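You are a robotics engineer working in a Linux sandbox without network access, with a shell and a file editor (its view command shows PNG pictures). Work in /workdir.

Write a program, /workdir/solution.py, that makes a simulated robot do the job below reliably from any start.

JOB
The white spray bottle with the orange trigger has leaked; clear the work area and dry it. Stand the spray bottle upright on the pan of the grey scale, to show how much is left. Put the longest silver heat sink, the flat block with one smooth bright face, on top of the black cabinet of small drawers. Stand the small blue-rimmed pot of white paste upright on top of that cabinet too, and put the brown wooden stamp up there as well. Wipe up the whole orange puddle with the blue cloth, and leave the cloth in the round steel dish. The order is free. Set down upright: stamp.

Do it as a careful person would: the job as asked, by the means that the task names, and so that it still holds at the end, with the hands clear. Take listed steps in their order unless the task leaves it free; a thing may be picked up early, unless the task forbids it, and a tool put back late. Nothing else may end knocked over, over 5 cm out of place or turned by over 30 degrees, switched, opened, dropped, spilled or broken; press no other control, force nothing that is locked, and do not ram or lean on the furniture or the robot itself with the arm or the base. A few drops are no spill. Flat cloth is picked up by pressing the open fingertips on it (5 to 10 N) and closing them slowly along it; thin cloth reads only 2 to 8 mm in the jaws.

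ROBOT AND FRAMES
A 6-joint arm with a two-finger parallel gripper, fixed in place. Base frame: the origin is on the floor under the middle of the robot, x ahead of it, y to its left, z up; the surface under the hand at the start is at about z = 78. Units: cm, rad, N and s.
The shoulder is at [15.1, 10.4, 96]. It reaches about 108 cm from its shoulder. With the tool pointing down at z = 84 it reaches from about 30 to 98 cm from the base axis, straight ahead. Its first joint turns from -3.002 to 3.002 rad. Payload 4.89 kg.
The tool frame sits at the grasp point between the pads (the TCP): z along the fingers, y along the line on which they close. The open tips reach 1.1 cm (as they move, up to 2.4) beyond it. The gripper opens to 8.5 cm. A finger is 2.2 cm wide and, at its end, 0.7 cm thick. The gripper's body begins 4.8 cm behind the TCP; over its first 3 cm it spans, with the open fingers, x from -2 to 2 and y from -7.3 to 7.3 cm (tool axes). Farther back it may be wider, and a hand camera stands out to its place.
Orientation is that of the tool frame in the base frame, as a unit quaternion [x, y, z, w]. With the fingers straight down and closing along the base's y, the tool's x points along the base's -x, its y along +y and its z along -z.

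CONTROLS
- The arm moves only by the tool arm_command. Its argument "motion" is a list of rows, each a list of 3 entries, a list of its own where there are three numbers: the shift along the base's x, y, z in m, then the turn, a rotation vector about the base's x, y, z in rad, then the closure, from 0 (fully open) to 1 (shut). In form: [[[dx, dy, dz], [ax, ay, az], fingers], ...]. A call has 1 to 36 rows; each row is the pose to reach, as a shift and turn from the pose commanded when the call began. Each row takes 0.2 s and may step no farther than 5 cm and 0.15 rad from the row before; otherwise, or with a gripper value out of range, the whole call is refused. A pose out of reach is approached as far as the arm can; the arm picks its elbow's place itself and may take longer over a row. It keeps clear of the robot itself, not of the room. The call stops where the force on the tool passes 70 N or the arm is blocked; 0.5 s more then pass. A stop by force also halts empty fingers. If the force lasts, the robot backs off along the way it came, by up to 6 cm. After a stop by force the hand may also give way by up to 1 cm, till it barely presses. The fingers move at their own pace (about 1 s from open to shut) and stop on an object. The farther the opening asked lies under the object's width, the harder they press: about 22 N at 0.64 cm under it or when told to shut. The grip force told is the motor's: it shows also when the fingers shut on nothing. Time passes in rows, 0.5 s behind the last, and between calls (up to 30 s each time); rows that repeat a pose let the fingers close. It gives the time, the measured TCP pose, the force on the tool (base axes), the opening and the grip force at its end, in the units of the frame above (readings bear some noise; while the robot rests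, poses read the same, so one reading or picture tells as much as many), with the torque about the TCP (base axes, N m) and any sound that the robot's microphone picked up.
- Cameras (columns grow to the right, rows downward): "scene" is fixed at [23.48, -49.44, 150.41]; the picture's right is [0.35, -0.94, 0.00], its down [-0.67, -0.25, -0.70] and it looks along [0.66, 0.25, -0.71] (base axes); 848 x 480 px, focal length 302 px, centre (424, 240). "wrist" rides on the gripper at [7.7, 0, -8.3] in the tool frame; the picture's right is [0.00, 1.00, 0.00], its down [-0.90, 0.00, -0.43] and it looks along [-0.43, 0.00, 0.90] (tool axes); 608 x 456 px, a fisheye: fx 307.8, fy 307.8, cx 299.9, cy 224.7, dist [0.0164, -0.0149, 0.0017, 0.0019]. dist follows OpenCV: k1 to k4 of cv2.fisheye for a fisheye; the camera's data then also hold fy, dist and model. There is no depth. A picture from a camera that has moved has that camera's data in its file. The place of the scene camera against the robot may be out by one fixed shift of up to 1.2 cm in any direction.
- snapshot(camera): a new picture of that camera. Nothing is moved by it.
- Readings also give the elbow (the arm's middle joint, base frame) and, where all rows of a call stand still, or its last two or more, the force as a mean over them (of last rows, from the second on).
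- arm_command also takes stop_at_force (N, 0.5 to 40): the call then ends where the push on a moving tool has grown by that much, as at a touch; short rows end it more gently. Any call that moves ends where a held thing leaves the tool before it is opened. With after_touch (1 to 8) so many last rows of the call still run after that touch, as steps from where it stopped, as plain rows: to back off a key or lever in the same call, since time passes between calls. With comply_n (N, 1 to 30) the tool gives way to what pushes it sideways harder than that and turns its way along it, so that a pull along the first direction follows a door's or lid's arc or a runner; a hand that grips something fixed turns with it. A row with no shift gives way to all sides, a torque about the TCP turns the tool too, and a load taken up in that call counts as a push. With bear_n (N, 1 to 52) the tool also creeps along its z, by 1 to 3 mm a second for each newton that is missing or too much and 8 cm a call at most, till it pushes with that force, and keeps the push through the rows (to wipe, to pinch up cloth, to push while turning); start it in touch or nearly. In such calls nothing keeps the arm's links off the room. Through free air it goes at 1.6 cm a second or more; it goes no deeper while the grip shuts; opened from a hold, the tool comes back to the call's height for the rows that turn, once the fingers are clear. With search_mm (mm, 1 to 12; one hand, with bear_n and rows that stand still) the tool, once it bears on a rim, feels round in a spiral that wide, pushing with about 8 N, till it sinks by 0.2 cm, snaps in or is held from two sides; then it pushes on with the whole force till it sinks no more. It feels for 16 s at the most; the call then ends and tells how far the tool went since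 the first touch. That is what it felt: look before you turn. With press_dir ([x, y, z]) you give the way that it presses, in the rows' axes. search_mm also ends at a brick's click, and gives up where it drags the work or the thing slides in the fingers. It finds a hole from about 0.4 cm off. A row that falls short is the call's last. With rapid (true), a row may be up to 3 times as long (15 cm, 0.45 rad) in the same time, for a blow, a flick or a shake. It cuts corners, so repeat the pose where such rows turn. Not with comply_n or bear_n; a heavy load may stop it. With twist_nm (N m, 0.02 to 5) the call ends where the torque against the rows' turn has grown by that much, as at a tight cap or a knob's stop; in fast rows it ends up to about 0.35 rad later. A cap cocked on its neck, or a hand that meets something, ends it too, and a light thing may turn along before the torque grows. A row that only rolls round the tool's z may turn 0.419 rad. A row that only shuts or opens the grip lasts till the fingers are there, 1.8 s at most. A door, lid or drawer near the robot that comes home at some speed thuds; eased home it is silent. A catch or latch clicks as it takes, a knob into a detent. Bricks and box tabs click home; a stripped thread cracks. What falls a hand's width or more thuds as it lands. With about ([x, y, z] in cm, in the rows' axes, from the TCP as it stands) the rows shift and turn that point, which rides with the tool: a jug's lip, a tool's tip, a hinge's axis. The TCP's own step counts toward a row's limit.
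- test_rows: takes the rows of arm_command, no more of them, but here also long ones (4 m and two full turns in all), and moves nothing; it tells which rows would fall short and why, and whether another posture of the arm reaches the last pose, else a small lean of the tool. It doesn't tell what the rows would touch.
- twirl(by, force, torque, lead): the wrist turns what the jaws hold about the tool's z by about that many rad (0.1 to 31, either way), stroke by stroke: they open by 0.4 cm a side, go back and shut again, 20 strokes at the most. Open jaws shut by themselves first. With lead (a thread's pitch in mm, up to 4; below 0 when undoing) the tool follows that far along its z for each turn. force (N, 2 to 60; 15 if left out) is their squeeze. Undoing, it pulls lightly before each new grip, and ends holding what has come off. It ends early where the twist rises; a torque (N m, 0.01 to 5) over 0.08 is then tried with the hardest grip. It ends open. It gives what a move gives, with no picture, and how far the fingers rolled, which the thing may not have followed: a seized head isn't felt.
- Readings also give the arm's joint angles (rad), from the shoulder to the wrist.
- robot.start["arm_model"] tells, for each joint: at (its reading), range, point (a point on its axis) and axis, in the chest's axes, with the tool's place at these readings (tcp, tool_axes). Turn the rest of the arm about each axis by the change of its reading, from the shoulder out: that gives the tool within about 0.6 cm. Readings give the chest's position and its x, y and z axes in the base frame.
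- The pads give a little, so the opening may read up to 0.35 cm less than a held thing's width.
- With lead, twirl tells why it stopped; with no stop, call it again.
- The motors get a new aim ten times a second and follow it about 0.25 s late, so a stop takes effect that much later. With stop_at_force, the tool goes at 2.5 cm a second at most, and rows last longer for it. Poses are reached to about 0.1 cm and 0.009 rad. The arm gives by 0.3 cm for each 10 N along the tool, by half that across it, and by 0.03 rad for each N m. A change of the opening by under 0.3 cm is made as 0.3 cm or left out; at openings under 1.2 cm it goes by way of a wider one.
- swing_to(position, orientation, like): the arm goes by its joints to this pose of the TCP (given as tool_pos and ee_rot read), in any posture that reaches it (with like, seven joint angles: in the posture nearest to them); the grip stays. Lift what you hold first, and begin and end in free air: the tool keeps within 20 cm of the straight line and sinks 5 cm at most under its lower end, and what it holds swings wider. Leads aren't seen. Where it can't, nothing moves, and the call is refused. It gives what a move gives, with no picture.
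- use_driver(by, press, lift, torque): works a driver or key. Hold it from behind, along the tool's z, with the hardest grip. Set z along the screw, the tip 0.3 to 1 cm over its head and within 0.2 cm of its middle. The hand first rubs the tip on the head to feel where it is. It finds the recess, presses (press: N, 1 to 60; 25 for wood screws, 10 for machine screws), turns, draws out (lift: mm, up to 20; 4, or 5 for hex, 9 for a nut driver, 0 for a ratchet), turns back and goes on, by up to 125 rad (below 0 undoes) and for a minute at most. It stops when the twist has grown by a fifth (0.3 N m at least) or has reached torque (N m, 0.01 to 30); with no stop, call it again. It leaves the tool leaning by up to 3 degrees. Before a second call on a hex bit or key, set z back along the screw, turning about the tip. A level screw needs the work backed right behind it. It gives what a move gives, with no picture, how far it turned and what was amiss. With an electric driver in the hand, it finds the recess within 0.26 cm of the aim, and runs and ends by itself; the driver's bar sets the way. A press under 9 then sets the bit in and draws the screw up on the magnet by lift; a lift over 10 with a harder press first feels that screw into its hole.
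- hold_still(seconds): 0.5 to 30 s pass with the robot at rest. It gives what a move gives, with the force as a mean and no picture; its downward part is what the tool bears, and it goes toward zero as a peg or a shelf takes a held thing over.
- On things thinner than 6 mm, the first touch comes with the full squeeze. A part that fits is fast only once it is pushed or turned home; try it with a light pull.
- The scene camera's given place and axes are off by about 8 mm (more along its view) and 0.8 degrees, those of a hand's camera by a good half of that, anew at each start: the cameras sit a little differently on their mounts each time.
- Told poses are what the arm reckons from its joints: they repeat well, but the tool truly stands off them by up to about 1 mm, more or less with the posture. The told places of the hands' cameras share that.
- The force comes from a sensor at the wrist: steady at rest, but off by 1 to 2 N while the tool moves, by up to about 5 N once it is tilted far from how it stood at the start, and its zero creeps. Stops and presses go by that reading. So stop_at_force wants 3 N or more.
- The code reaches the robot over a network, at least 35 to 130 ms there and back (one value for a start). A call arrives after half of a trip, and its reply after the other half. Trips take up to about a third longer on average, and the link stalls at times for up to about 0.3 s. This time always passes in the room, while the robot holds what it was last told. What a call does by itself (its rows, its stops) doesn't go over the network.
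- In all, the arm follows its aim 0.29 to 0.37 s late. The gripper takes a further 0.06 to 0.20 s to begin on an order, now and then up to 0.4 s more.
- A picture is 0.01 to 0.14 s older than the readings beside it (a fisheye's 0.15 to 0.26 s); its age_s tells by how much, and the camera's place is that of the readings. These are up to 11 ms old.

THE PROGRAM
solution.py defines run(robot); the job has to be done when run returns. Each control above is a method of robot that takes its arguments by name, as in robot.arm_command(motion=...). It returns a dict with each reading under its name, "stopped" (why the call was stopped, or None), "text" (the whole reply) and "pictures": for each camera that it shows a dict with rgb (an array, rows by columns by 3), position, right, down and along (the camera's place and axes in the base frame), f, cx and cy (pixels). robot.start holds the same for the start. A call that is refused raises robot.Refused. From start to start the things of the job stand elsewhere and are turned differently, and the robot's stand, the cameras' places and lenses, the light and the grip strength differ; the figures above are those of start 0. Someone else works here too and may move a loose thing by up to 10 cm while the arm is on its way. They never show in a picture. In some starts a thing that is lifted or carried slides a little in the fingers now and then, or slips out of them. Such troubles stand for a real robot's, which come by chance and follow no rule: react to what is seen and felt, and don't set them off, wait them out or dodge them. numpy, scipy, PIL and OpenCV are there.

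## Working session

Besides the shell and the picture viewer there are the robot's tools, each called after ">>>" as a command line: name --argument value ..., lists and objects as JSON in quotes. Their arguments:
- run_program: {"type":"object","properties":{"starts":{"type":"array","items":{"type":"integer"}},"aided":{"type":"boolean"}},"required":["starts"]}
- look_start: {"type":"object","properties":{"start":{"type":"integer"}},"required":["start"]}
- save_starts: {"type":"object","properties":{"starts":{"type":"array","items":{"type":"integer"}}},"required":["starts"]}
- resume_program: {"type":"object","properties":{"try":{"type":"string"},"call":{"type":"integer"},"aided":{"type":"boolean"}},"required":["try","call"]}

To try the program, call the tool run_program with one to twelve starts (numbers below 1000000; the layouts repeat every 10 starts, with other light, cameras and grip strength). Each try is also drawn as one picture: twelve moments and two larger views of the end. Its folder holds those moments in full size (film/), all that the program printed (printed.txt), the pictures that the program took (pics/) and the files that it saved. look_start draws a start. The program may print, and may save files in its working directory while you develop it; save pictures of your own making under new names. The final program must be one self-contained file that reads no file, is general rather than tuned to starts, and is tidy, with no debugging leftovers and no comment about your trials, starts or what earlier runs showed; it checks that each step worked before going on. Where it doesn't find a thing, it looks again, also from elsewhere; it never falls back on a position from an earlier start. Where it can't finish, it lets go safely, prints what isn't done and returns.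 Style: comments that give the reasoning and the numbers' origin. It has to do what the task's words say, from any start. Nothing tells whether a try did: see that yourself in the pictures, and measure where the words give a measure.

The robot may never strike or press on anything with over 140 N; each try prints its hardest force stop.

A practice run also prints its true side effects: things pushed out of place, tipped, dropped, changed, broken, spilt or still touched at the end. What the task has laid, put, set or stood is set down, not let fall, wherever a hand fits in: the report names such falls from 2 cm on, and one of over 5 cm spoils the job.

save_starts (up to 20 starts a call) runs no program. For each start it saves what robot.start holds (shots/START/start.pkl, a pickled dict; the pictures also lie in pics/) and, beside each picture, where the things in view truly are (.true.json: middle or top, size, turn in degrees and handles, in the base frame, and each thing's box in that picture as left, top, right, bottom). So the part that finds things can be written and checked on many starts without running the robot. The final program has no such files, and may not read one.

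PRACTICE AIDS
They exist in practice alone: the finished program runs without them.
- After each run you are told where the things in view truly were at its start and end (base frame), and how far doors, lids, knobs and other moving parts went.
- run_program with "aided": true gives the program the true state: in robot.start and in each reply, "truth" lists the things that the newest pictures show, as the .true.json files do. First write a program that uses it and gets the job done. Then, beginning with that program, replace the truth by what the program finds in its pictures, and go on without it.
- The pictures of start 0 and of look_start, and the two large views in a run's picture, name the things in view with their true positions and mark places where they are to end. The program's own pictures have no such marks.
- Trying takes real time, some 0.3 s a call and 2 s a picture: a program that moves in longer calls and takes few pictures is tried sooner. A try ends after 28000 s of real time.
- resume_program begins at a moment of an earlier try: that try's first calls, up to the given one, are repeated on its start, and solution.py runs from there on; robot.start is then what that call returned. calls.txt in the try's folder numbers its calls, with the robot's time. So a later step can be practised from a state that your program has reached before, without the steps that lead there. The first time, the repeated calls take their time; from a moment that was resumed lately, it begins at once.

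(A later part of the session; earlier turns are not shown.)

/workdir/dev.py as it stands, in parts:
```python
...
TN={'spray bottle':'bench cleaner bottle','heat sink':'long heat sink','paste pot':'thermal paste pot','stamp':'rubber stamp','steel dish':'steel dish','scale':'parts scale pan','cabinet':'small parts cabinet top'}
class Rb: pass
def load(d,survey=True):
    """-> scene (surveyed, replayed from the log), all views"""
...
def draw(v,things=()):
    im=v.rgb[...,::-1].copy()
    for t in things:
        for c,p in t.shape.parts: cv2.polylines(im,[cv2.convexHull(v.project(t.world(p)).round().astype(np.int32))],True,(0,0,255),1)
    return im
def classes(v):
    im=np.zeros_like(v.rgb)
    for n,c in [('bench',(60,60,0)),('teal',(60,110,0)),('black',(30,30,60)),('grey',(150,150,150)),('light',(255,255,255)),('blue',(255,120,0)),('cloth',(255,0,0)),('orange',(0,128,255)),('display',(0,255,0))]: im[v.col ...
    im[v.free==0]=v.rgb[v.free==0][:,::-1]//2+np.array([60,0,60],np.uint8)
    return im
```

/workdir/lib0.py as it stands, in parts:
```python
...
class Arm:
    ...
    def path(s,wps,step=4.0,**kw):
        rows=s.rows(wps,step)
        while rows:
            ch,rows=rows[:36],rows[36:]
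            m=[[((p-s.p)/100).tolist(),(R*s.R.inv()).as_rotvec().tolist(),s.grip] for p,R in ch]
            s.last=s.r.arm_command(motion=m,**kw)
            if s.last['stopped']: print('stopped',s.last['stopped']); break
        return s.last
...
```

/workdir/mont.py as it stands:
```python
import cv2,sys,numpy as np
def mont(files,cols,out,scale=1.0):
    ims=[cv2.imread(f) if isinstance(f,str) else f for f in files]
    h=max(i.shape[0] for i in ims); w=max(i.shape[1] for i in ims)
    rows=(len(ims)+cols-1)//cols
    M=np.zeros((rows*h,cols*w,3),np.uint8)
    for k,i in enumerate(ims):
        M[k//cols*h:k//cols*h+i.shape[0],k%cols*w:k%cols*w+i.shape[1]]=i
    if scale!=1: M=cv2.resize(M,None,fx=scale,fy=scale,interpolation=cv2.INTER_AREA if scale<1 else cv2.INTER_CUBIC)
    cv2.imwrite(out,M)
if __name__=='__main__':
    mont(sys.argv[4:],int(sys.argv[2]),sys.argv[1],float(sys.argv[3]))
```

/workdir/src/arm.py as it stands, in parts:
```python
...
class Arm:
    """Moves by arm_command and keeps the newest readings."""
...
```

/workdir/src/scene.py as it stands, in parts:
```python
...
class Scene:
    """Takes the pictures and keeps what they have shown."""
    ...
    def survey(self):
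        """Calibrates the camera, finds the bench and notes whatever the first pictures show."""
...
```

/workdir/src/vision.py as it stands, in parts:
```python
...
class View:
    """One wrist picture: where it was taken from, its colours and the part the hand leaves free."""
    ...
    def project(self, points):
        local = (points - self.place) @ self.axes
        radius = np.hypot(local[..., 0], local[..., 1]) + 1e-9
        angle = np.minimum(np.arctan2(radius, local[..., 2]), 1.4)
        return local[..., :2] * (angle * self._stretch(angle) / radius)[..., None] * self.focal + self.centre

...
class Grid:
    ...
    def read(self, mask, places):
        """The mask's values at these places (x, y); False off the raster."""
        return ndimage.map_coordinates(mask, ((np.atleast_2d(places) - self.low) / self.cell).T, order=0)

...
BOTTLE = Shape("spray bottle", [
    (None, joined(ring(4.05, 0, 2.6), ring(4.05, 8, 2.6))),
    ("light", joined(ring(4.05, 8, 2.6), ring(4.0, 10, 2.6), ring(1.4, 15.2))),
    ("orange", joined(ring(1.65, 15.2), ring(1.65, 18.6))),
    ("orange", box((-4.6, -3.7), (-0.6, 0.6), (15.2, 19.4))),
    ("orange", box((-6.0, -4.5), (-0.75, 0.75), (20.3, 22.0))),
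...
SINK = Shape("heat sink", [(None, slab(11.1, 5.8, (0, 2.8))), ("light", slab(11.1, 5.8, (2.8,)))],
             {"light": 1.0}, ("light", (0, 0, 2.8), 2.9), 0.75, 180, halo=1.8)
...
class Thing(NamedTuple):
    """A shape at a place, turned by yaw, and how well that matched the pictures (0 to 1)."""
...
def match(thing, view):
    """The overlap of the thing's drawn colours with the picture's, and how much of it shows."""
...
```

View /workdir/runs/020_start104/film.png

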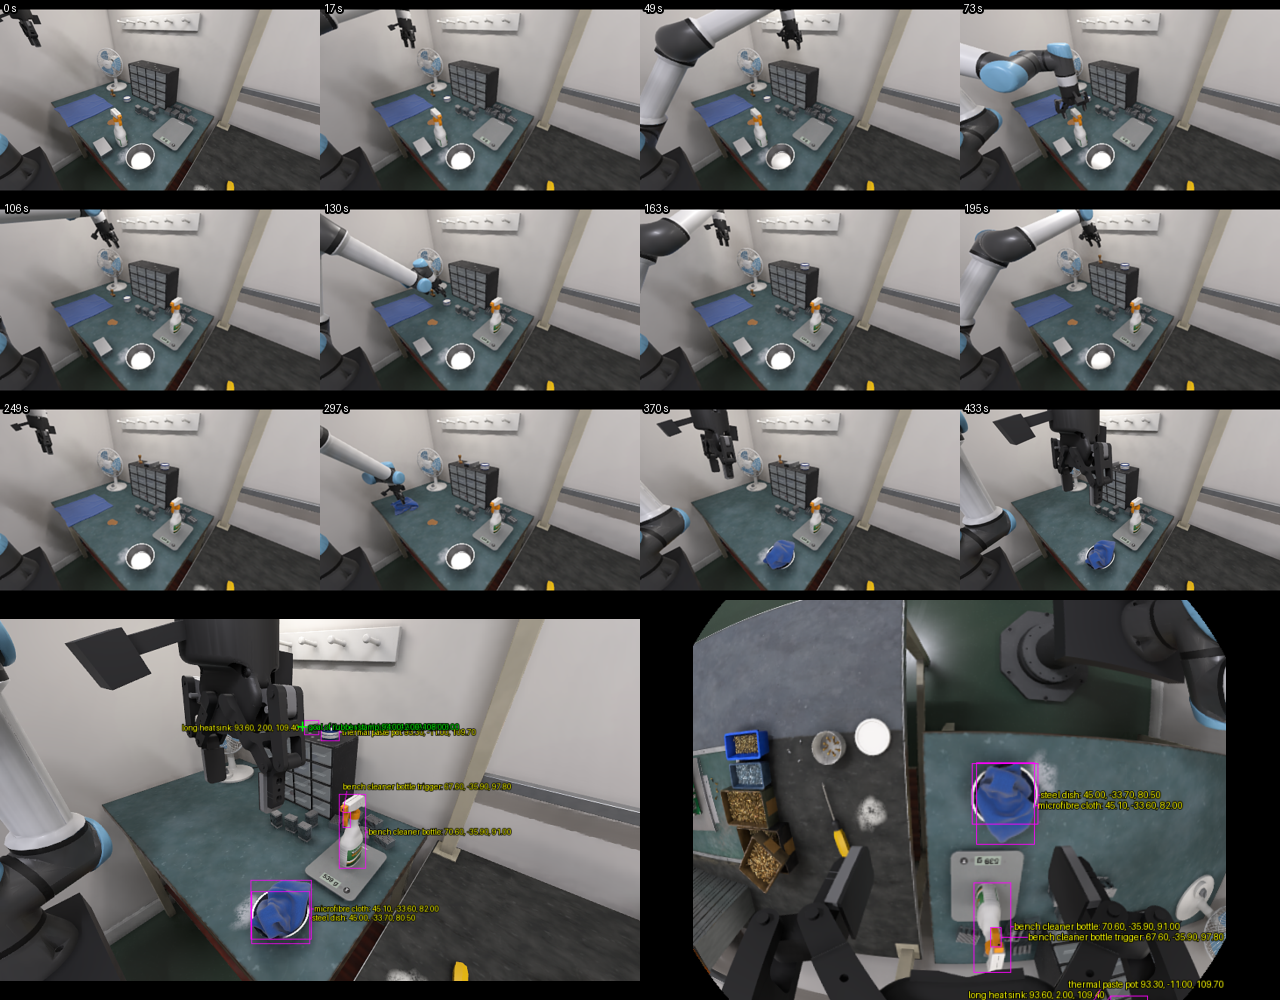

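```bash
cd /workdir && cat dev.py | head -70; for s in 2 5 7; do echo "=== $s"; grep -n -B14 -A1 'travel.*STOP' runs/019_start$s/log.txt | grep -v 'view ' | cut -c1-190 | head -50; done
```

```text
import time,sys,os,pickle
exec(''.join(open('/workdir/src/'+f+'.py').read() for f in ('head','arm','vision','calib','scene','job','cloth') if os.path.exists('/workdir/src/'+f+'.py')))
from mont import mont
np.set_printoptions(precision=2,suppress=True,linewidth=200)
TN={'spray bottle':'bench cleaner bottle','heat sink':'long heat sink','paste pot':'thermal paste pot','stamp':'rubber stamp','steel dish':'steel dish','scale':'parts scale pan','cabinet':'small parts cabinet top'}
class Rb: pass
def load(d,survey=True):
    """-> scene (surveyed, replayed from the log), all views"""
    L=pickle.load(open(f'/workdir/runs/{d}/log.pkl','rb')); rb=Rb(); rb.start=L['start']; sc=Scene(Arm(rb)); T={}; V=[]
    for r in L['views']:
        T=dict(T,**{t['name']:t for t in r.get('truth',[])})
        v=View(sc.camera,r['pictures']['wrist'],r['reading']); v.tag=r['tag']; v.T=T; v.reading=r['reading']; v.call=r['call']; V.append(v)
    if survey:
        it=iter(V)
        def look(at=None,*a,**k):
            v=next(it); sc.views.append(v); return v
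        sc.look=look; sc.survey()
    return sc,V
def truth(shape,T):
    t=T[TN[shape.name]]; y=t['yaw']
    if shape is SCALE: return Thing(shape,np.array(t['top'])-[1.8,0,1.8],0)
    if shape is CABINET: return Thing(shape,np.array(t['top'])-[0,0,30],0)
    p=np.array(t['centre']); p[2]=t['foot_top_z'][0]
    if shape is BOTTLE: p=p+turn_z(y)@[1,0,0]
    if shape is STAMP: y+=90
    return Thing(shape,p,y)
def err(f,t):
    per=f.shape.period; e=(f.yaw-t.yaw+per/2)%per-per/2 if per else 0
    return f"{f.shape.name[-4:]} {f.score:.2f}({f.p[0]-t.p[0]:.1f},{f.p[1]-t.p[1]:.1f},{e:.0f})".replace('0.','.')
def draw(v,things=()):
    im=v.rgb[...,::-1].copy()
    for t in things:
        for c,p in t.shape.parts: cv2.polylines(im,[cv2.convexHull(v.project(t.world(p)).round().astype(np.int32))],True,(0,0,255),1)
    return im
def classes(v):
    im=np.zeros_like(v.rgb)
    for n,c in [('bench',(60,60,0)),('teal',(60,110,0)),('black',(30,30,60)),('grey',(150,150,150)),('light',(255,255,255)),('blue',(255,120,0)),('cloth',(255,0,0)),('orange',(0,128,255)),('display',(0,255,0))]: im[v.colour[n]>0]=c
    im[v.free==0]=v.rgb[v.free==0][:,::-1]//2+np.array([60,0,60],np.uint8)
    return im
=== 2
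109-  note POT [63.1, 20.4, 78.0] 0 0.76
110-#123 180s travel<pick<deliver [59.4, 20.4, 123.1] Fz 0.0 gap 8.53  
112-  confirm paste pot 0.83 
113-  note POT [63.1, 20.5, 78.0] 0 0.83
114-#126 184s travel<pick<deliver [59.4, 20.6, 88.8] Fz -0.1 gap 8.53  
116-  confirm paste pot 0.83 
117-  note POT [63.2, 20.4, 78.0] 0 0.83
118-#129 189s pick<deliver [62.8, 20.4, 80.6] Fz -0.4 gap 8.53  
119-#130 191s grip<pick<deliver [62.8, 20.4, 80.6] Fz -0.4 gap 6.37  
120-#131 193s pick<deliver [60.9, 20.5, 85.6] Fz -3.0 gap 6.37  
121-  DROP paste pot [69.3, -5.5, 117.5]
122:#132 195s travel<deliver [60.9, 20.4, 117.1] Fz -1.0 gap 3.28 STOP stopped in row 8: the held thing left the tool; the commanded pose is now the measured one ['heard: thud']
123-#133 198s set_gap [60.9, 20.4, 117.1] Fz -1.4 gap 8.53  
--
189-#190 292s travel<look_at<find [58.3, 21.7, 123.1] Fz -0.6 gap 8.53  
191-  TRUE rubber stamp [61.8, 34.2, 81.3] -> [82.8, 26.4, 80.1] yaw -167.0 tilt 106 
192-#193 296s travel<look_at<find [58.1, 41.6, 123.0] Fz -0.3 gap 8.53  
194-  note STAMP_ON_EDGE [82.5, 26.3, 78.0] 13 0.84
195-#196 299s travel<look_at<find [68.9, 34.6, 123.0] Fz -0.4 gap 8.53  
197-#199 302s travel<look_at<find [73.5, 6.3, 123.0] Fz -0.5 gap 8.53  
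199-#202 306s travel<pick<bring_up [80.5, 25.9, 123.0] Fz -1.5 gap 8.53  
201-  confirm stamp 0.72 
202-  note STAMP_ON_EDGE [82.4, 26.4, 78.0] 13 0.72
203:#205 310s travel<pick<bring_up [80.8, 25.4, 108.8] Fz 4.7 gap 8.6 STOP stopped in row 8: the force on the tool passed its limit at 112 N (the readings are from after the stop); the  
204-  FAILED stamp the arm was stopped in row 8: the force on the tool passed its limit at 112 N (the readings are from after the stop); the commanded pose is now the measured one
=== 5
292-  TRUE rubber stamp [71.9, 12.7, 79.3] -> [79.9, 11.2, 79.3] yaw -19.0 tilt 91 
293-#269 490s travel<look_at<find [62.4, 2.4, 123.0] Fz -0.4 gap 8.48  
295-  note STAMP_FLAT [79.6, 10.8, 78.0] 72 0.68
296-#272 494s travel<look_at<find [70.6, -9.2, 123.0] Fz 0.1 gap 8.48  
298-#275 499s travel<look_at<find [69.8, 29.3, 123.0] Fz -0.1 gap 8.48  
300-  note STAMP_FLAT [79.6, 10.8, 78.0] 71 0.68
301-#278 505s travel<pick<bring_up [79.0, 8.9, 123.0] Fz 0.7 gap 8.48  
303-  confirm stamp 0.73 
304-  note STAMP_FLAT [79.6, 10.8, 78.0] 71 0.73
305:#281 509s travel<pick<bring_up [79.0, 8.8, 101.8] Fz 1.0 gap 8.52 STOP stopped in row 8: the force on the tool passed its limit at 74 N (the readings are from after the stop); the c 
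306-  FAILED stamp the arm was stopped in row 8: the force on the tool passed its limit at 74 N (the readings are from after the stop); the commanded pose is now the measured one
=== 7
303-  DROP heat sink [69.4, -0.5, 117.7]
304-#315 549s travel<deliver [76.3, 0.7, 117.7] Fz -1.0 gap 7.33  ['heard: thud']
305-#316 550s set_gap [76.3, 0.7, 117.6] Fz -0.8 gap 8.51  
306-#317 552s travel<look_at<find [67.2, -9.3, 123.0] Fz -0.3 gap 8.51  
308-  TRUE long heat sink [43.6, -22.1, 79.4] -> [71.1, -3.5, 79.4] yaw 83.0 tilt 180 
309-  TRUE thermal paste pot [69.9, -12.2, 81.2] -> [71.4, -12.2, 81.2] yaw 8.0 tilt 90 
310-#320 556s travel<look_at<find [67.3, 10.6, 123.0] Fz 0.1 gap 8.51  
312-  note SINK [71.0, -3.4, 78.0] -96 0.84
313-#323 563s travel<pick<deliver [70.6, -7.3, 123.0] Fz 0.0 gap 8.51  
315-  confirm heat sink 0.9 
316-  note SINK [71.0, -3.3, 78.0] 84 0.9
317:#326 567s travel<pick<deliver [70.7, -7.4, 104.6] Fz 2.5 gap 8.47 STOP stopped in row 9: the force on the tool passed its limit at 118 N (the readings are from after the stop); the  
318-  FAILED heat sink the arm was stopped in row 9: the force on the tool passed its limit at 118 N (the readings are from after the stop); the commanded pose is now the measured one
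```

```bash
cd /workdir && cat drops.py; ls runs | sed 's/_start.*//' | uniq -c | tr '\n' ' '; echo; grep -l 'left the tool' runs/01[0-7]_*/log.txt | while read f; do echo "== $f"; grep -A12 'left the tool' $f | grep 'left the tool\|TRUE' | cut -c1-135; done | head -90
```

```text
import sys,re,glob
for f in sorted(glob.glob(f'runs/{sys.argv[1]}_start*/log.txt')):
    L=open(f).read().split('\n'); out=[]
    TN={'spray':'bottle','heat':'long heat','paste':'paste pot','stamp':'stamp'}
    for i,l in enumerate(L):
        if l.startswith('  DROP') or 'left the tool' in l:
            name=TN.get(l.split()[1]) if 'DROP' in l else ''
            res=[]
            for m in L[i+1:]:
                if m.startswith('  note') or m.startswith('  FAILED') or m.startswith('  DROP'): res.append(m.strip()[:60].replace('note ','')); break
                g=re.search(r'TRUE (.*?) \[.*-> (\[.*?\]) yaw \S+ tilt (\S+)',m)
                if g: res=[r for r in res if not r.startswith(g[1][-6:])]+[f'{g[1][-6:]} {g[2]} t{g[3]}']
            at=re.search(r'\[.*?\]',l)[0]
            out.append((l.split()[1] if 'DROP' in l else 'SLIP')+' '+at+' => '+' | '.join(res))
        elif 'FAILED' in l or 'Error' in l or ('FINAL' in l and 'True' not in l): out.append(l.strip()[:150])
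    print(f[5:-8])
    for o in out:
        if len(sys.argv)>2 or not re.search(r'=> \S+ ?\S* \[[^|]*\] t[012] \| (BOTTLE|POT|STAMP|SINK) ',o): print('   ',o.replace(', ',','))
      1 002       1 003       1 004       1 005       1 006       1 007      10 008       2 009      12 010       1 011       2 012       6 013       8 014       2 015       1 016      10 017      12 018      10 019      10 020 
== runs/010_start14/log.txt
#71 124s pick [74.0, 16.4, 85.0] Fz 0.3 gap 2.96 STOP stopped in row 6: the held thing left the tool; the commanded pose is now the mea
  TRUE thermal paste pot [76.5, 16.9, 79.7] -> [75.8, 16.7, 79.7] yaw -57.0 tilt 0 
== runs/010_start15/log.txt
#56 95s travel<place [60.1, -16.6, 110.0] Fz -4.7 gap 1.51 STOP stopped in row 7: the held thing left the tool; the commanded pose is n
  TRUE long heat sink [59.9, -19.3, 79.4] -> [60.2, -16.5, 79.4] yaw -96.0 tilt 0 
#73 125s travel<place [60.4, -14.3, 103.8] Fz -3.7 gap 1.67 STOP stopped in row 6: the held thing left the tool; the commanded pose is 
  TRUE long heat sink [60.2, -16.5, 79.4] -> [60.6, -14.3, 79.4] yaw -92.0 tilt 0 
#90 157s travel<place [63.5, -11.9, 117.7] Fz -4.3 gap 0.97 STOP stopped in row 11: the held thing left the tool; the commanded pose is
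  TRUE long heat sink [60.6, -14.3, 79.4] -> [59.3, -11.7, 79.4] yaw -86.0 tilt 0 
#123 221s travel<place [71.7, 18.2, 117.7] Fz 1.1 gap 0.59 STOP stopped in row 10: the held thing left the tool; the commanded pose is 
  TRUE thermal paste pot [72.9, 20.3, 79.7] -> [70.6, 21.7, 79.7] yaw 84.0 tilt 0 
== runs/010_start18/log.txt
#56 91s travel<place [53.3, -17.2, 101.9] Fz -0.6 gap 0.92 STOP stopped in row 5: the held thing left the tool; the commanded pose is n
  TRUE long heat sink [56.1, -17.6, 79.4] -> [53.3, -17.2, 79.4] yaw -7.0 tilt 0 
== runs/010_start19/log.txt
#56 95s travel<place [58.2, -16.5, 115.4] Fz 0.8 gap 1.64 STOP stopped in row 9: the held thing left the tool; the commanded pose is no
  TRUE long heat sink [60.4, -15.0, 79.4] -> [57.3, -15.4, 79.4] yaw 34.0 tilt 0 
#89 155s travel<place [75.7, 8.1, 100.3] Fz -0.3 gap 3.04 STOP stopped in row 5: the held thing left the tool; the commanded pose is no
  TRUE thermal paste pot [78.4, 8.1, 79.7] -> [75.5, 8.1, 79.7] yaw -151.0 tilt 0 
== runs/011_start15/log.txt
up 42.9 [ 40.9 -24.2 109. ] Fz -1.1 gap 0.0 stopped in row 2: the held thing left the tool; the commanded pose is now the measured one 
== runs/017_start31/log.txt
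#48 73s pick<deliver [41.8, -11.8, 104.7] Fz -0.3 gap 0.0 STOP stopped in row 6: the held thing left the tool; the commanded pose is no
== runs/017_start37/log.txt
#118 201s travel<deliver [43.6, -17.6, 117.7] Fz -1.0 gap 1.84 STOP stopped in row 10: the held thing left the tool; the commanded pose
  TRUE long heat sink [43.6, -22.1, 79.4] -> [42.8, -22.1, 79.4] yaw 165.0 tilt 0 
#135 228s travel<deliver [40.6, -21.5, 109.3] Fz -0.9 gap 2.48 STOP stopped in row 6: the held thing left the tool; the commanded pose 
  TRUE long heat sink [42.8, -22.1, 79.4] -> [40.9, -22.0, 79.4] yaw 165.0 tilt 0 
#151 254s pick<deliver [38.7, -21.3, 85.8] Fz -0.4 gap 4.2 STOP stopped in row 6: the held thing left the tool; the commanded pose is n
  TRUE long heat sink [40.9, -22.0, 79.4] -> [39.4, -21.5, 79.4] yaw 163.0 tilt 0 
```

```bash
cd /workdir && python3 drops.py 019 | cut -c1-210; ls -la runs/019_start*/log.pkl | awk '{print $5, $9}'; cat mont.py t9.py | head -50
```

```text
019_start0
    spray [68.9,-24.4,109.2] => bottle [68.5,-23.4,91.0] t0 | BOTTLE_LEFT [41.6,-20.9,78.0] -212 0.7
    stamp [68.9,7.3,120.5] =>  stamp [80.3,6.5,79.3] t91 | STAMP_FLAT [80.7,6.4,78.0] -189 0.65
    stamp [61.3,9.2,104.5] =>  stamp [66.5,8.4,80.1] t106 | STAMP_ON_EDGE [66.1,8.5,78.0] -9 0.86
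    heat [65.6,8.5,117.7] => SINK [66.9,6.4,78.0] -1 0.92
    FAILED heat sink 12 attempts didn't get it there
    FINAL heat sink False
019_start1
    spray [67.8,-34.0,109.2] => bottle [65.4,-32.5,91.0] t0 | BOTTLE_LEFT [41.5,-26.1,78.0] -205 0.71
    spray [68.3,-33.8,111.0] => FAILED spray bottle the spray bottle can't be found
    FAILED spray bottle the spray bottle can't be found
    stamp [73.0,30.7,120.5] =>  stamp [72.3,42.5,79.3] t91 | STAMP_ON_EDGE [71.7,42.3,78.0] 325 0.77
    stamp [61.0,4.7,112.5] =>  stamp [65.8,5.0,79.3] t91 | STAMP_FLAT [65.4,4.9,78.0] 4 0.89
    SLIP [71.2,14.5,85.6] =>  stamp [70.5,14.2,79.3] t91 | STAMP_FLAT [70.1,14.2,78.0] 7 0.9
019_start2
    spray [36.9,-21.5,109.2] => bottle [11.3,-59.1,2.2] t95 | FAILED spray bottle the spray bottle can't be found
    FAILED spray bottle the spray bottle can't be found
    stamp [61.8,34.2,96.6] =>  stamp [61.8,34.2,81.3] t0 | STAMP [61.9,34.2,78.0] -28 0.85
    stamp [60.0,34.0,120.5] =>  stamp [82.8,26.4,80.1] t106 | STAMP_ON_EDGE [82.5,26.3,78.0] 13 0.84
    FAILED stamp the arm was stopped in row 8: the force on the tool passed its limit at 112 N (the readings are from after the stop); the commanded pose 
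    SLIP [46.3,-16.5,85.8] => 
019_start3
    SLIP [55.2,-25.0,104.7] => BOTTLE [55.8,-24.9,78.0] 28 0.78
    spray [67.6,-30.5,109.2] => bottle [72.2,-20.7,82.0] t90 | BOTTLE_LEFT [42.0,-30.4,78.0] -189 0.65
    FAILED spray bottle the spray bottle can't be found
    paste [77.6,-11.9,117.5] => bottle [68.8,-20.5,81.5] t91 | te pot [75.2,-14.3,81.4] t51 | POT [75.4,-14.3,78.0] 0 0.51
    FAILED paste pot 12 attempts didn't get it there
    stamp [93.2,9.9,120.5] =>  stamp [98.6,11.0,109.3] t91 | STAMP_FLAT [98.3,11.1,108.0] -14 0.84
    FAILED stamp it is out of reach
    FINAL spray bottle False
    FINAL paste pot False
    FINAL stamp False
019_start4
    stamp [74.8,27.3,120.5] =>  stamp [82.6,12.1,81.3] t0 | STAMP [82.9,12.1,78.0] 34 0.86
    stamp [79.0,13.8,120.5] =>  stamp [74.4,8.3,80.1] t106 | STAMP_ON_EDGE [74.4,7.9,78.0] 69 0.87
    heat [86.1,3.6,117.7] => t sink [80.6,-0.7,83.5] t90 | SINK_ON_SIDE [95.8,1.6,108.0] -95 0.51
    FAILED heat sink it is out of reach
    FINAL heat sink False
019_start5
    spray [62.1,-34.7,109.2] => bottle [46.0,-20.7,80.2] t95 | t sink [60.2,-19.0,79.4] t0 | BOTTLE_LEFT [46.8,-20.4,78.0] 135 0.74
    stamp [71.4,29.2,108.6] =>  stamp [77.9,29.9,79.3] t91 | STAMP_FLAT [77.3,29.5,78.0] 56 0.68
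    FAILED stamp the arm was stopped in row 8: the force on the tool passed its limit at 74 N (the readings are from after the stop); the commanded pose i
    heat [60.9,-14.1,117.7] => t sink [59.2,-9.7,79.4] t180 | SINK [59.0,-9.7,78.0] 23 0.97
    FAILED heat sink 12 attempts didn't get it there
    FINAL stamp False
    FINAL heat sink False
019_start6
    spray [67.1,-23.1,109.2] => BOTTLE [66.5,-23.2,78.0] -148 0.82
019_start7
    spray [59.7,-32.3,109.2] => bottle [46.9,-42.9,81.4] t91 | l dish [33.1,-43.0,80.5] t0 | BOTTLE_RIGHT [31.4,-26.0,78.0] -155 0.6
    paste [76.7,-6.4,117.5] => te pot [69.9,-12.2,81.2] t90 | FAILED paste pot the paste pot can't be found
    FAILED paste pot the paste pot can't be found
    stamp [61.6,34.0,104.6] =>  stamp [67.8,39.5,79.3] t91 | FAILED stamp the stamp can't be found
    FAILED stamp the stamp can't be found
    heat [69.4,-0.5,117.7] => t sink [71.1,-3.5,79.4] t180 | te pot [71.4,-12.2,81.2] t90 | SINK [71.0,-3.4,78.0] -96 0.84
    FAILED heat sink the arm was stopped in row 9: the force on the tool passed its limit at 118 N (the readings are from after the stop); the commanded p
    FINAL paste pot the paste pot can't be found
    FINAL stamp the stamp can't be found
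    FINAL heat sink False
019_start8
    spray [59.9,-29.9,109.2] => bottle [58.3,-46.1,80.2] t93 | FAILED spray bottle the spray bottle can't be found
    FAILED spray bottle the spray bottle can't be found
    FAILED paste pot 12 attempts didn't get it there
    stamp [78.5,21.5,120.5] =>  stamp [39.8,26.9,79.8] t91 | STAMP_FLAT [40.1,27.2,78.0] 237 0.78
    stamp [68.5,18.3,120.5] =>  stamp [72.4,6.9,79.3] t91 | STAMP_FLAT [72.8,6.6,78.0] 151 0.88
    FAILED stamp 12 attempts didn't get it there
    heat [44.9,-17.0,109.7] => t sink [45.3,-17.3,80.9] t90 | SINK_ON_SIDE [87.1,12.6,108.0] -93 0.47
    FAILED heat sink it is out of reach
    FINAL spray bottle the spray bottle can't be found
    FINAL paste pot False
    FINAL stamp False
    FINAL heat sink False
019_start9
    spray [59.4,-33.1,109.2] => bottle [43.4,-33.4,82.1] t85 | BOTTLE_LEFT [41.3,-25.3,78.0] -171 0.6
    FAILED spray bottle the spray bottle can't be found
    paste [75.4,2.1,117.5] => te pot [75.8,3.0,81.2] t90 | POT_ON_SIDE [75.6,3.0,78.0] 110 0.71
124639136 runs/019_start0/log.pkl
124771695 runs/019_start3/log.pkl
69689130 runs/019_start4/log.pkl
111384653 runs/019_start5/log.pkl
103899338 runs/019_start7/log.pkl
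173231640 runs/019_start8/log.pkl
import cv2,sys,numpy as np
def mont(files,cols,out,scale=1.0):
    ims=[cv2.imread(f) if isinstance(f,str) else f for f in files]
    h=max(i.shape[0] for i in ims); w=max(i.shape[1] for i in ims)
    rows=(len(ims)+cols-1)//cols
    M=np.zeros((rows*h,cols*w,3),np.uint8)
    for k,i in enumerate(ims):
        M[k//cols*h:k//cols*h+i.shape[0],k%cols*w:k%cols*w+i.shape[1]]=i
    if scale!=1: M=cv2.resize(M,None,fx=scale,fy=scale,interpolation=cv2.INTER_AREA if scale<1 else cv2.INTER_CUBIC)
    cv2.imwrite(out,M)
if __name__=='__main__':
    mont(sys.argv[4:],int(sys.argv[2]),sys.argv[1],float(sys.argv[3]))
from dev import *
P=print
NM={v:k for k,v in globals().items() if isinstance(v,Shape)}
def fake(d):
    sc,V=load(d,False); it=iter(V[:9])
    def look(*a,**k):
        v=next(it); sc.views.append(v); return v
    sc.look=look; f=sc.find; sc.find=lambda s:None; sc.survey(); return sc,V
if __name__=='__main__':
  for s in (0,6):
    sc,V=fake(f'015_start{s}'); W=V[-12:]; ims=[]
    print('puddle',len(sc.puddle)/16,sc.spill)
    for k,sh in enumerate((BOTTLE,SINK,POT,STAMP)):
        t0=time.time(); out=[]; c=W[0].T[TN[sh.name]]['centre']
        g=Grid(sc.bench,.5)
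        for n,o in sc.things.items():
            if n!=sh.name: g.inside&=~g.covered(o.points)
        if sh is STAMP: g.inside&=~g.covered(sc.puddle,3)
        for f in [sh]+[f for f in FALLEN if f.name==sh.name]:
            t=search(f,W[3*k:3*k+2],g,78); t2=refine(t,[W[3*k+2]],.6)
            out.append(f"{NM[f]} {t.score:.2f}/{t2.score:.2f} d{level_distance(t.p,c):.1f} at{t.p[:2].round()} y{t.yaw:.0f}"+('U' if sc.clutter.is_unknown(t) else ''))
        print(s,' | '.join(out),round(time.time()-t0,1))
        sc.things[sh.name]=sc.things[sh.name]._replace(p=np.array([*c[:2],78])); sc.seek(sh,W[3*k:3*k+2]); t=sc.things[sh.name]; print('   ->',NM[t.shape],t.p,t.yaw,t.score, W[0].T[TN[sh.name]])
```

```bash
cd /workdir && cat > pack.py <<'E'
"""log.pkl -> views/NNN.png + meta.pkl (small files)"""
import sys,pickle,os,cv2,glob
for f in sys.argv[1:]:
    d=os.path.dirname(f); L=pickle.load(open(f,'rb')); os.makedirs(d+'/views',exist_ok=True)
    for k,r in enumerate(L['views']):
        w=r['pictures']['wrist']; cv2.imwrite(f'{d}/views/{k:03}.png',w.pop('rgb')); r['pictures']={'wrist':w}
    pickle.dump(L,open(d+'/meta.pkl','wb')); os.remove(f); print(d,len(L['views']))
E
python3 pack.py runs/019_start*/log.pkl
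cat > rp.py <<'E'
"""replay helpers: the scene as it stood at a line of log.txt"""
from dev import *
import re,ast,builtins
P=lambda *a:None
NM={v:k for k,v in globals().items() if isinstance(v,Shape)}
class Lazy:
    def __init__(s,d,L,cam):
        s.d,s.L,s.cam,s.c=d,L,cam,{}; s.T=[]; T={}
        for r in L['views']: T=dict(T,**{t['name']:t for t in r.get('truth',[])}); s.T.append(T)
    def __len__(s): return len(s.L['views'])
    def __getitem__(s,k):
        if isinstance(k,slice): return [s[i] for i in range(*k.indices(len(s)))]
        if k not in s.c:
            r=s.L['views'][k]; w=dict(r['pictures']['wrist'])
            if 'rgb' not in w: w['rgb']=cv2.imread(f'/workdir/runs/{s.d}/views/{k:03}.png')
            v=View(s.cam,w,r['reading']); v.tag=r['tag']; v.T=s.T[k]; v.k=k; v.reading=r['reading']; s.c[k]=v
        return s.c[k]
def opened(d):
    f=f'/workdir/runs/{d}/meta.pkl'
    L=pickle.load(open(f if os.path.exists(f) else f.replace('meta','log'),'rb')); rb=Rb(); rb.start=L['start']; sc=Scene(Arm(rb)); V=Lazy(d,L,sc.camera); n=[0]
    def look(*a,**k):
        v=V[n[0]]; n[0]+=1; sc.views.append(v); return v
    sc.look=look; sc.look_at=lambda *a,**k:[look(),look()]; sc.survey(); sc.log=open(f'/workdir/runs/{d}/log.txt').read().split('\n'); sc.V=V; sc.things0=dict(sc.things)
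    return sc,V
def upto(sc,view):
    """things as noted before that view was taken; views up to and with it"""
    for l in sc.log:
        m=re.match(r'#\d+ view (\d+)',l)
        if m and int(m[1])>=view: break
        m=re.match(r'  note (\S+) (\[.*\]) (\S+) (\S+)',l)
        if m and m[1] in globals(): sh=globals()[m[1]]; sc.things[sh.name]=Thing(sh,np.array(ast.literal_eval(m[2])),float(m[3]),float(m[4]))
    sc.views=sc.V[:9]+sc.V[max(9,view-7):view+1]
def after(sc,pat):
    """indices of the first view after each log line that holds pat"""
    out=[];on=False
    for l in sc.log:
        if pat in l: on=True
        m=re.match(r'#\d+ view (\d+)',l)
        if m and on: out.append(int(m[1])); on=False
    return out
def crop(v,p,r=110,things=(),cls=False):
    im=classes(v) if cls else draw(v,things); c=v.project(np.array(p,float)).astype(int)
    im=cv2.copyMakeBorder(im,400,400,400,400,cv2.BORDER_CONSTANT); c=np.clip(c,-250,800)+400
    return im[c[1]-r:c[1]+r,c[0]-r:c[0]+r].copy()
def show(t): return f"{NM[t.shape]} {t.p.round(1).tolist()} y{t.yaw:.0f} s{t.score:.2f}"
E
cat > t20.py <<'E'
from rp import *
ims=[]
for d,pick in (('019_start0',0),('019_start3',-1),('019_start7',-1),('019_start8',-1)):
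    sc,V=opened(d); ks=after(sc,'DROP spray'); k=ks[pick] if d!='019_start0' else [k for k in ks if V[k+1].T[TN[BOTTLE.name]]['centre'][2]>90][0]
    upto(sc,k+2); t=sc.things[BOTTLE.name]; print(d,ks,show(t),V[k+1].T[TN[BOTTLE.name]]['centre'])
    for j in (k,k+1): ims.append(draw(V[j],[t]))
mont(ims,3,'v/a.png',0.85)
E
python3 t20.py
```

```text
runs/019_start0 147
runs/019_start3 147
runs/019_start4 81
runs/019_start5 131
runs/019_start7 122
runs/019_start8 205
019_start0 [15, 19] BOTTLE_LEFT [41.6, -20.9, 78.0] y-212 s0.70 [68.5, -23.4, 91.0]
019_start3 [15, 23] BOTTLE_LEFT [42.0, -30.4, 78.0] y-189 s0.65 [72.2, -20.7, 82.0]
019_start7 [15, 37] BOTTLE [53.6, -16.5, 78.0] y143 s0.86 [54.3, -17.2, 89.2]
019_start8 [15] BOTTLE [33.4, -22.2, 78.0] y119 s0.87 [58.3, -46.1, 80.2]
```

View /workdir/v/a.png

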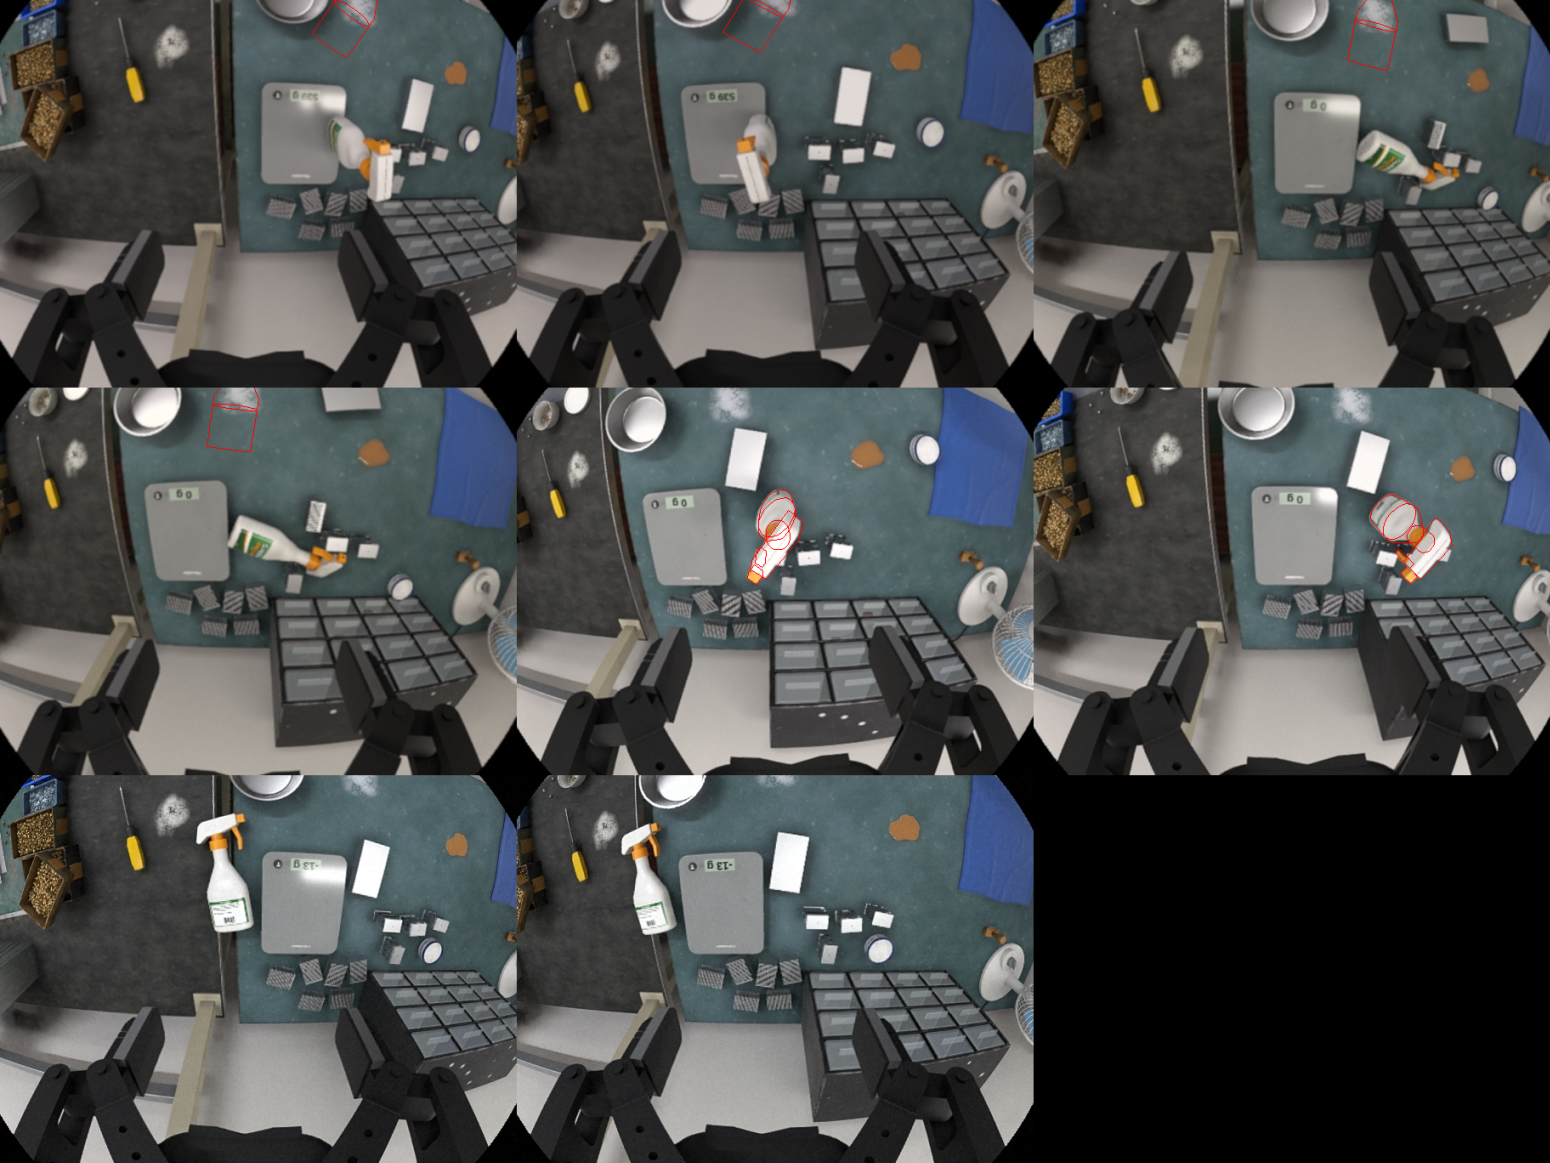

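```bash
cd /workdir && for s in 0 5; do echo == $s; awk '/DROP heat/{n++} n>=1' runs/019_start$s/log.txt | grep -v 'view \|look_at' | tail -n +1 | cut -c1-150 | sed -n "1,$([ $s = 0 ] && echo 42 || echo 26)p"; done
```

```text
== 0
  DROP heat sink [65.6, 8.5, 117.7]
#396 778s travel<deliver [70.6, 11.5, 117.6] Fz 0.0 gap 7.36  ['heard: thud']
#397 779s set_gap [70.5, 11.5, 117.6] Fz 0.3 gap 8.53  
  note SINK [66.9, 6.4, 78.0] -1 0.92
#404 789s travel<pick<deliver [63.1, 6.4, 123.0] Fz -0.3 gap 8.53  
  confirm heat sink 0.9 
  note SINK [66.8, 6.5, 78.0] -1 0.9
#407 793s travel<pick<deliver [62.9, 6.6, 88.9] Fz -0.1 gap 8.53  
  confirm heat sink 0.51 REJECTED
  note SINK [66.9, 6.4, 78.0] -2 0.92
#416 806s travel<pick<deliver [63.1, 6.5, 123.0] Fz 0.0 gap 8.53  
  confirm heat sink 0.91 
  note SINK [66.8, 6.4, 78.0] -2 0.91
#419 811s travel<pick<deliver [63.0, 6.4, 89.1] Fz 0.1 gap 8.53  
  confirm heat sink 0.43 REJECTED
  note SINK [66.9, 6.4, 78.0] -2 0.91
#428 824s travel<pick<deliver [63.0, 6.6, 123.0] Fz -0.1 gap 8.53  
  confirm heat sink 0.9 
  note SINK [67.0, 6.4, 78.0] -2 0.9
#431 828s travel<pick<deliver [63.2, 6.5, 88.9] Fz 0.0 gap 8.53  
  confirm heat sink 0.48 REJECTED
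  note SINK [66.9, 6.4, 78.0] -1 0.92
#440 841s travel<pick<deliver [63.0, 6.4, 123.1] Fz 0.2 gap 8.53  
  confirm heat sink 0.91 
  note SINK [66.8, 6.4, 78.0] -4 0.91
#443 846s travel<pick<deliver [62.9, 6.6, 89.0] Fz 0.1 gap 8.53  
  confirm heat sink 0.45 REJECTED
  note SINK [66.9, 6.4, 78.0] -2 0.92
#452 859s travel<pick<deliver [63.0, 6.5, 123.0] Fz 0.4 gap 8.53  
  confirm heat sink 0.91 
  note SINK [66.9, 6.4, 78.0] -3 0.91
#455 863s travel<pick<deliver [63.0, 6.5, 89.0] Fz -0.1 gap 8.53  
  confirm heat sink 0.44 REJECTED
  note SINK [66.9, 6.4, 78.0] -1 0.91
#464 876s travel<pick<deliver [63.0, 6.5, 123.0] Fz 0.2 gap 8.53  
  confirm heat sink 0.91 
  note SINK [66.9, 6.4, 78.0] -3 0.91
#467 880s travel<pick<deliver [63.0, 6.6, 88.9] Fz 0.0 gap 8.53  
  confirm heat sink 0.38 REJECTED
  note SINK [66.9, 6.4, 78.0] -2 0.91
#476 893s travel<pick<deliver [63.0, 6.6, 123.0] Fz 0.0 gap 8.53  
  confirm heat sink 0.9 
== 5
  DROP heat sink [60.9, -14.1, 117.7]
#298 544s travel<deliver [61.9, -6.9, 117.7] Fz 0.6 gap 7.36  ['heard: thud']
#299 546s set_gap [61.9, -6.9, 117.7] Fz 0.7 gap 8.52  
  TRUE long heat sink [60.2, -19.0, 79.4] -> [59.2, -9.7, 79.4] yaw -157.0 tilt 180 
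  note SINK [59.0, -9.7, 78.0] 23 0.97
#306 558s travel<pick<deliver [55.4, -11.2, 123.0] Fz 1.0 gap 8.52  
  confirm heat sink 0.98 
  note SINK [59.0, -9.6, 78.0] 23 0.98
#309 563s travel<pick<deliver [55.5, -11.1, 89.0] Fz 1.3 gap 8.52  
  confirm heat sink 0.52 REJECTED
  note SINK [59.1, -9.7, 78.0] 23 0.97
#318 577s travel<pick<deliver [55.5, -11.2, 123.0] Fz 0.8 gap 8.52  
  confirm heat sink 0.97 
  note SINK [59.1, -9.7, 78.0] 23 0.97
#321 581s travel<pick<deliver [55.6, -11.2, 89.0] Fz 1.0 gap 8.52  
  confirm heat sink 0.51 REJECTED
  note SINK [59.1, -9.7, 78.0] 23 0.98
#330 595s travel<pick<deliver [55.5, -11.2, 123.0] Fz 0.8 gap 8.52  
  confirm heat sink 0.97 
  note SINK [59.2, -9.6, 78.0] 23 0.97
#333 600s travel<pick<deliver [55.7, -11.1, 89.0] Fz 1.4 gap 8.52  
  confirm heat sink 0.54 REJECTED
  note SINK [59.0, -9.6, 78.0] 24 0.98
#342 615s travel<pick<deliver [55.4, -11.1, 123.0] Fz 1.5 gap 8.52  
  confirm heat sink 0.97 
  note SINK [59.0, -9.6, 78.0] 23 0.97
```

```bash
cd /workdir && cat > t21.py <<'E'
from rp import *
ims=[]
for d in ('019_start0','019_start5','019_start7','019_start4','019_start8'):
    sc,V=opened(d); k=after(sc,'DROP heat')[-1]; k0=after(sc,'DROP heat')[0]
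    c0=V[k0-1].T[TN[SINK.name]]['centre']; t=V[k+1].T[TN[SINK.name]]; c=t['centre']; print(d,k,t)
    z=lambda im:cv2.resize(im,(260,260),interpolation=cv2.INTER_CUBIC)
    ims+=[z(crop(V[k0-2],c0,60)),z(crop(V[k0-1],c0,130))]+[z(crop(V[j],c,r)) for j,r in ((k,60),(k+1,60),(k+2,60),(k+3,130))]
mont(ims,6,'v/a.png')
E
python3 t21.py | cut -c1-260
```

```text
019_start0 97 {'name': 'long heat sink', 'centre': [61.9, -10.6, 79.4], 'size': [11.1, 5.8, 2.8], 'yaw': -7.0, 'tilt': 0, 'foot_top_z': [78.0, 80.8]}
019_start5 75 {'name': 'long heat sink', 'centre': [59.2, -9.7, 79.4], 'size': [11.1, 5.8, 2.8], 'yaw': -157.0, 'tilt': 180, 'foot_top_z': [78.0, 80.8]}
019_start7 87 {'name': 'long heat sink', 'centre': [71.1, -3.5, 79.4], 'size': [11.1, 5.8, 2.8], 'yaw': 83.0, 'tilt': 180, 'foot_top_z': [78.0, 80.8]}
019_start4 67 {'name': 'long heat sink', 'centre': [80.6, -0.7, 83.5], 'size': [11.1, 5.8, 2.8], 'yaw': 90.0, 'tilt': 90, 'foot_top_z': [78.0, 89.1]}
019_start8 169 {'name': 'long heat sink', 'centre': [45.3, -17.3, 80.9], 'size': [11.1, 5.8, 2.8], 'yaw': 27.0, 'tilt': 90, 'foot_top_z': [78.0, 83.8]}
```

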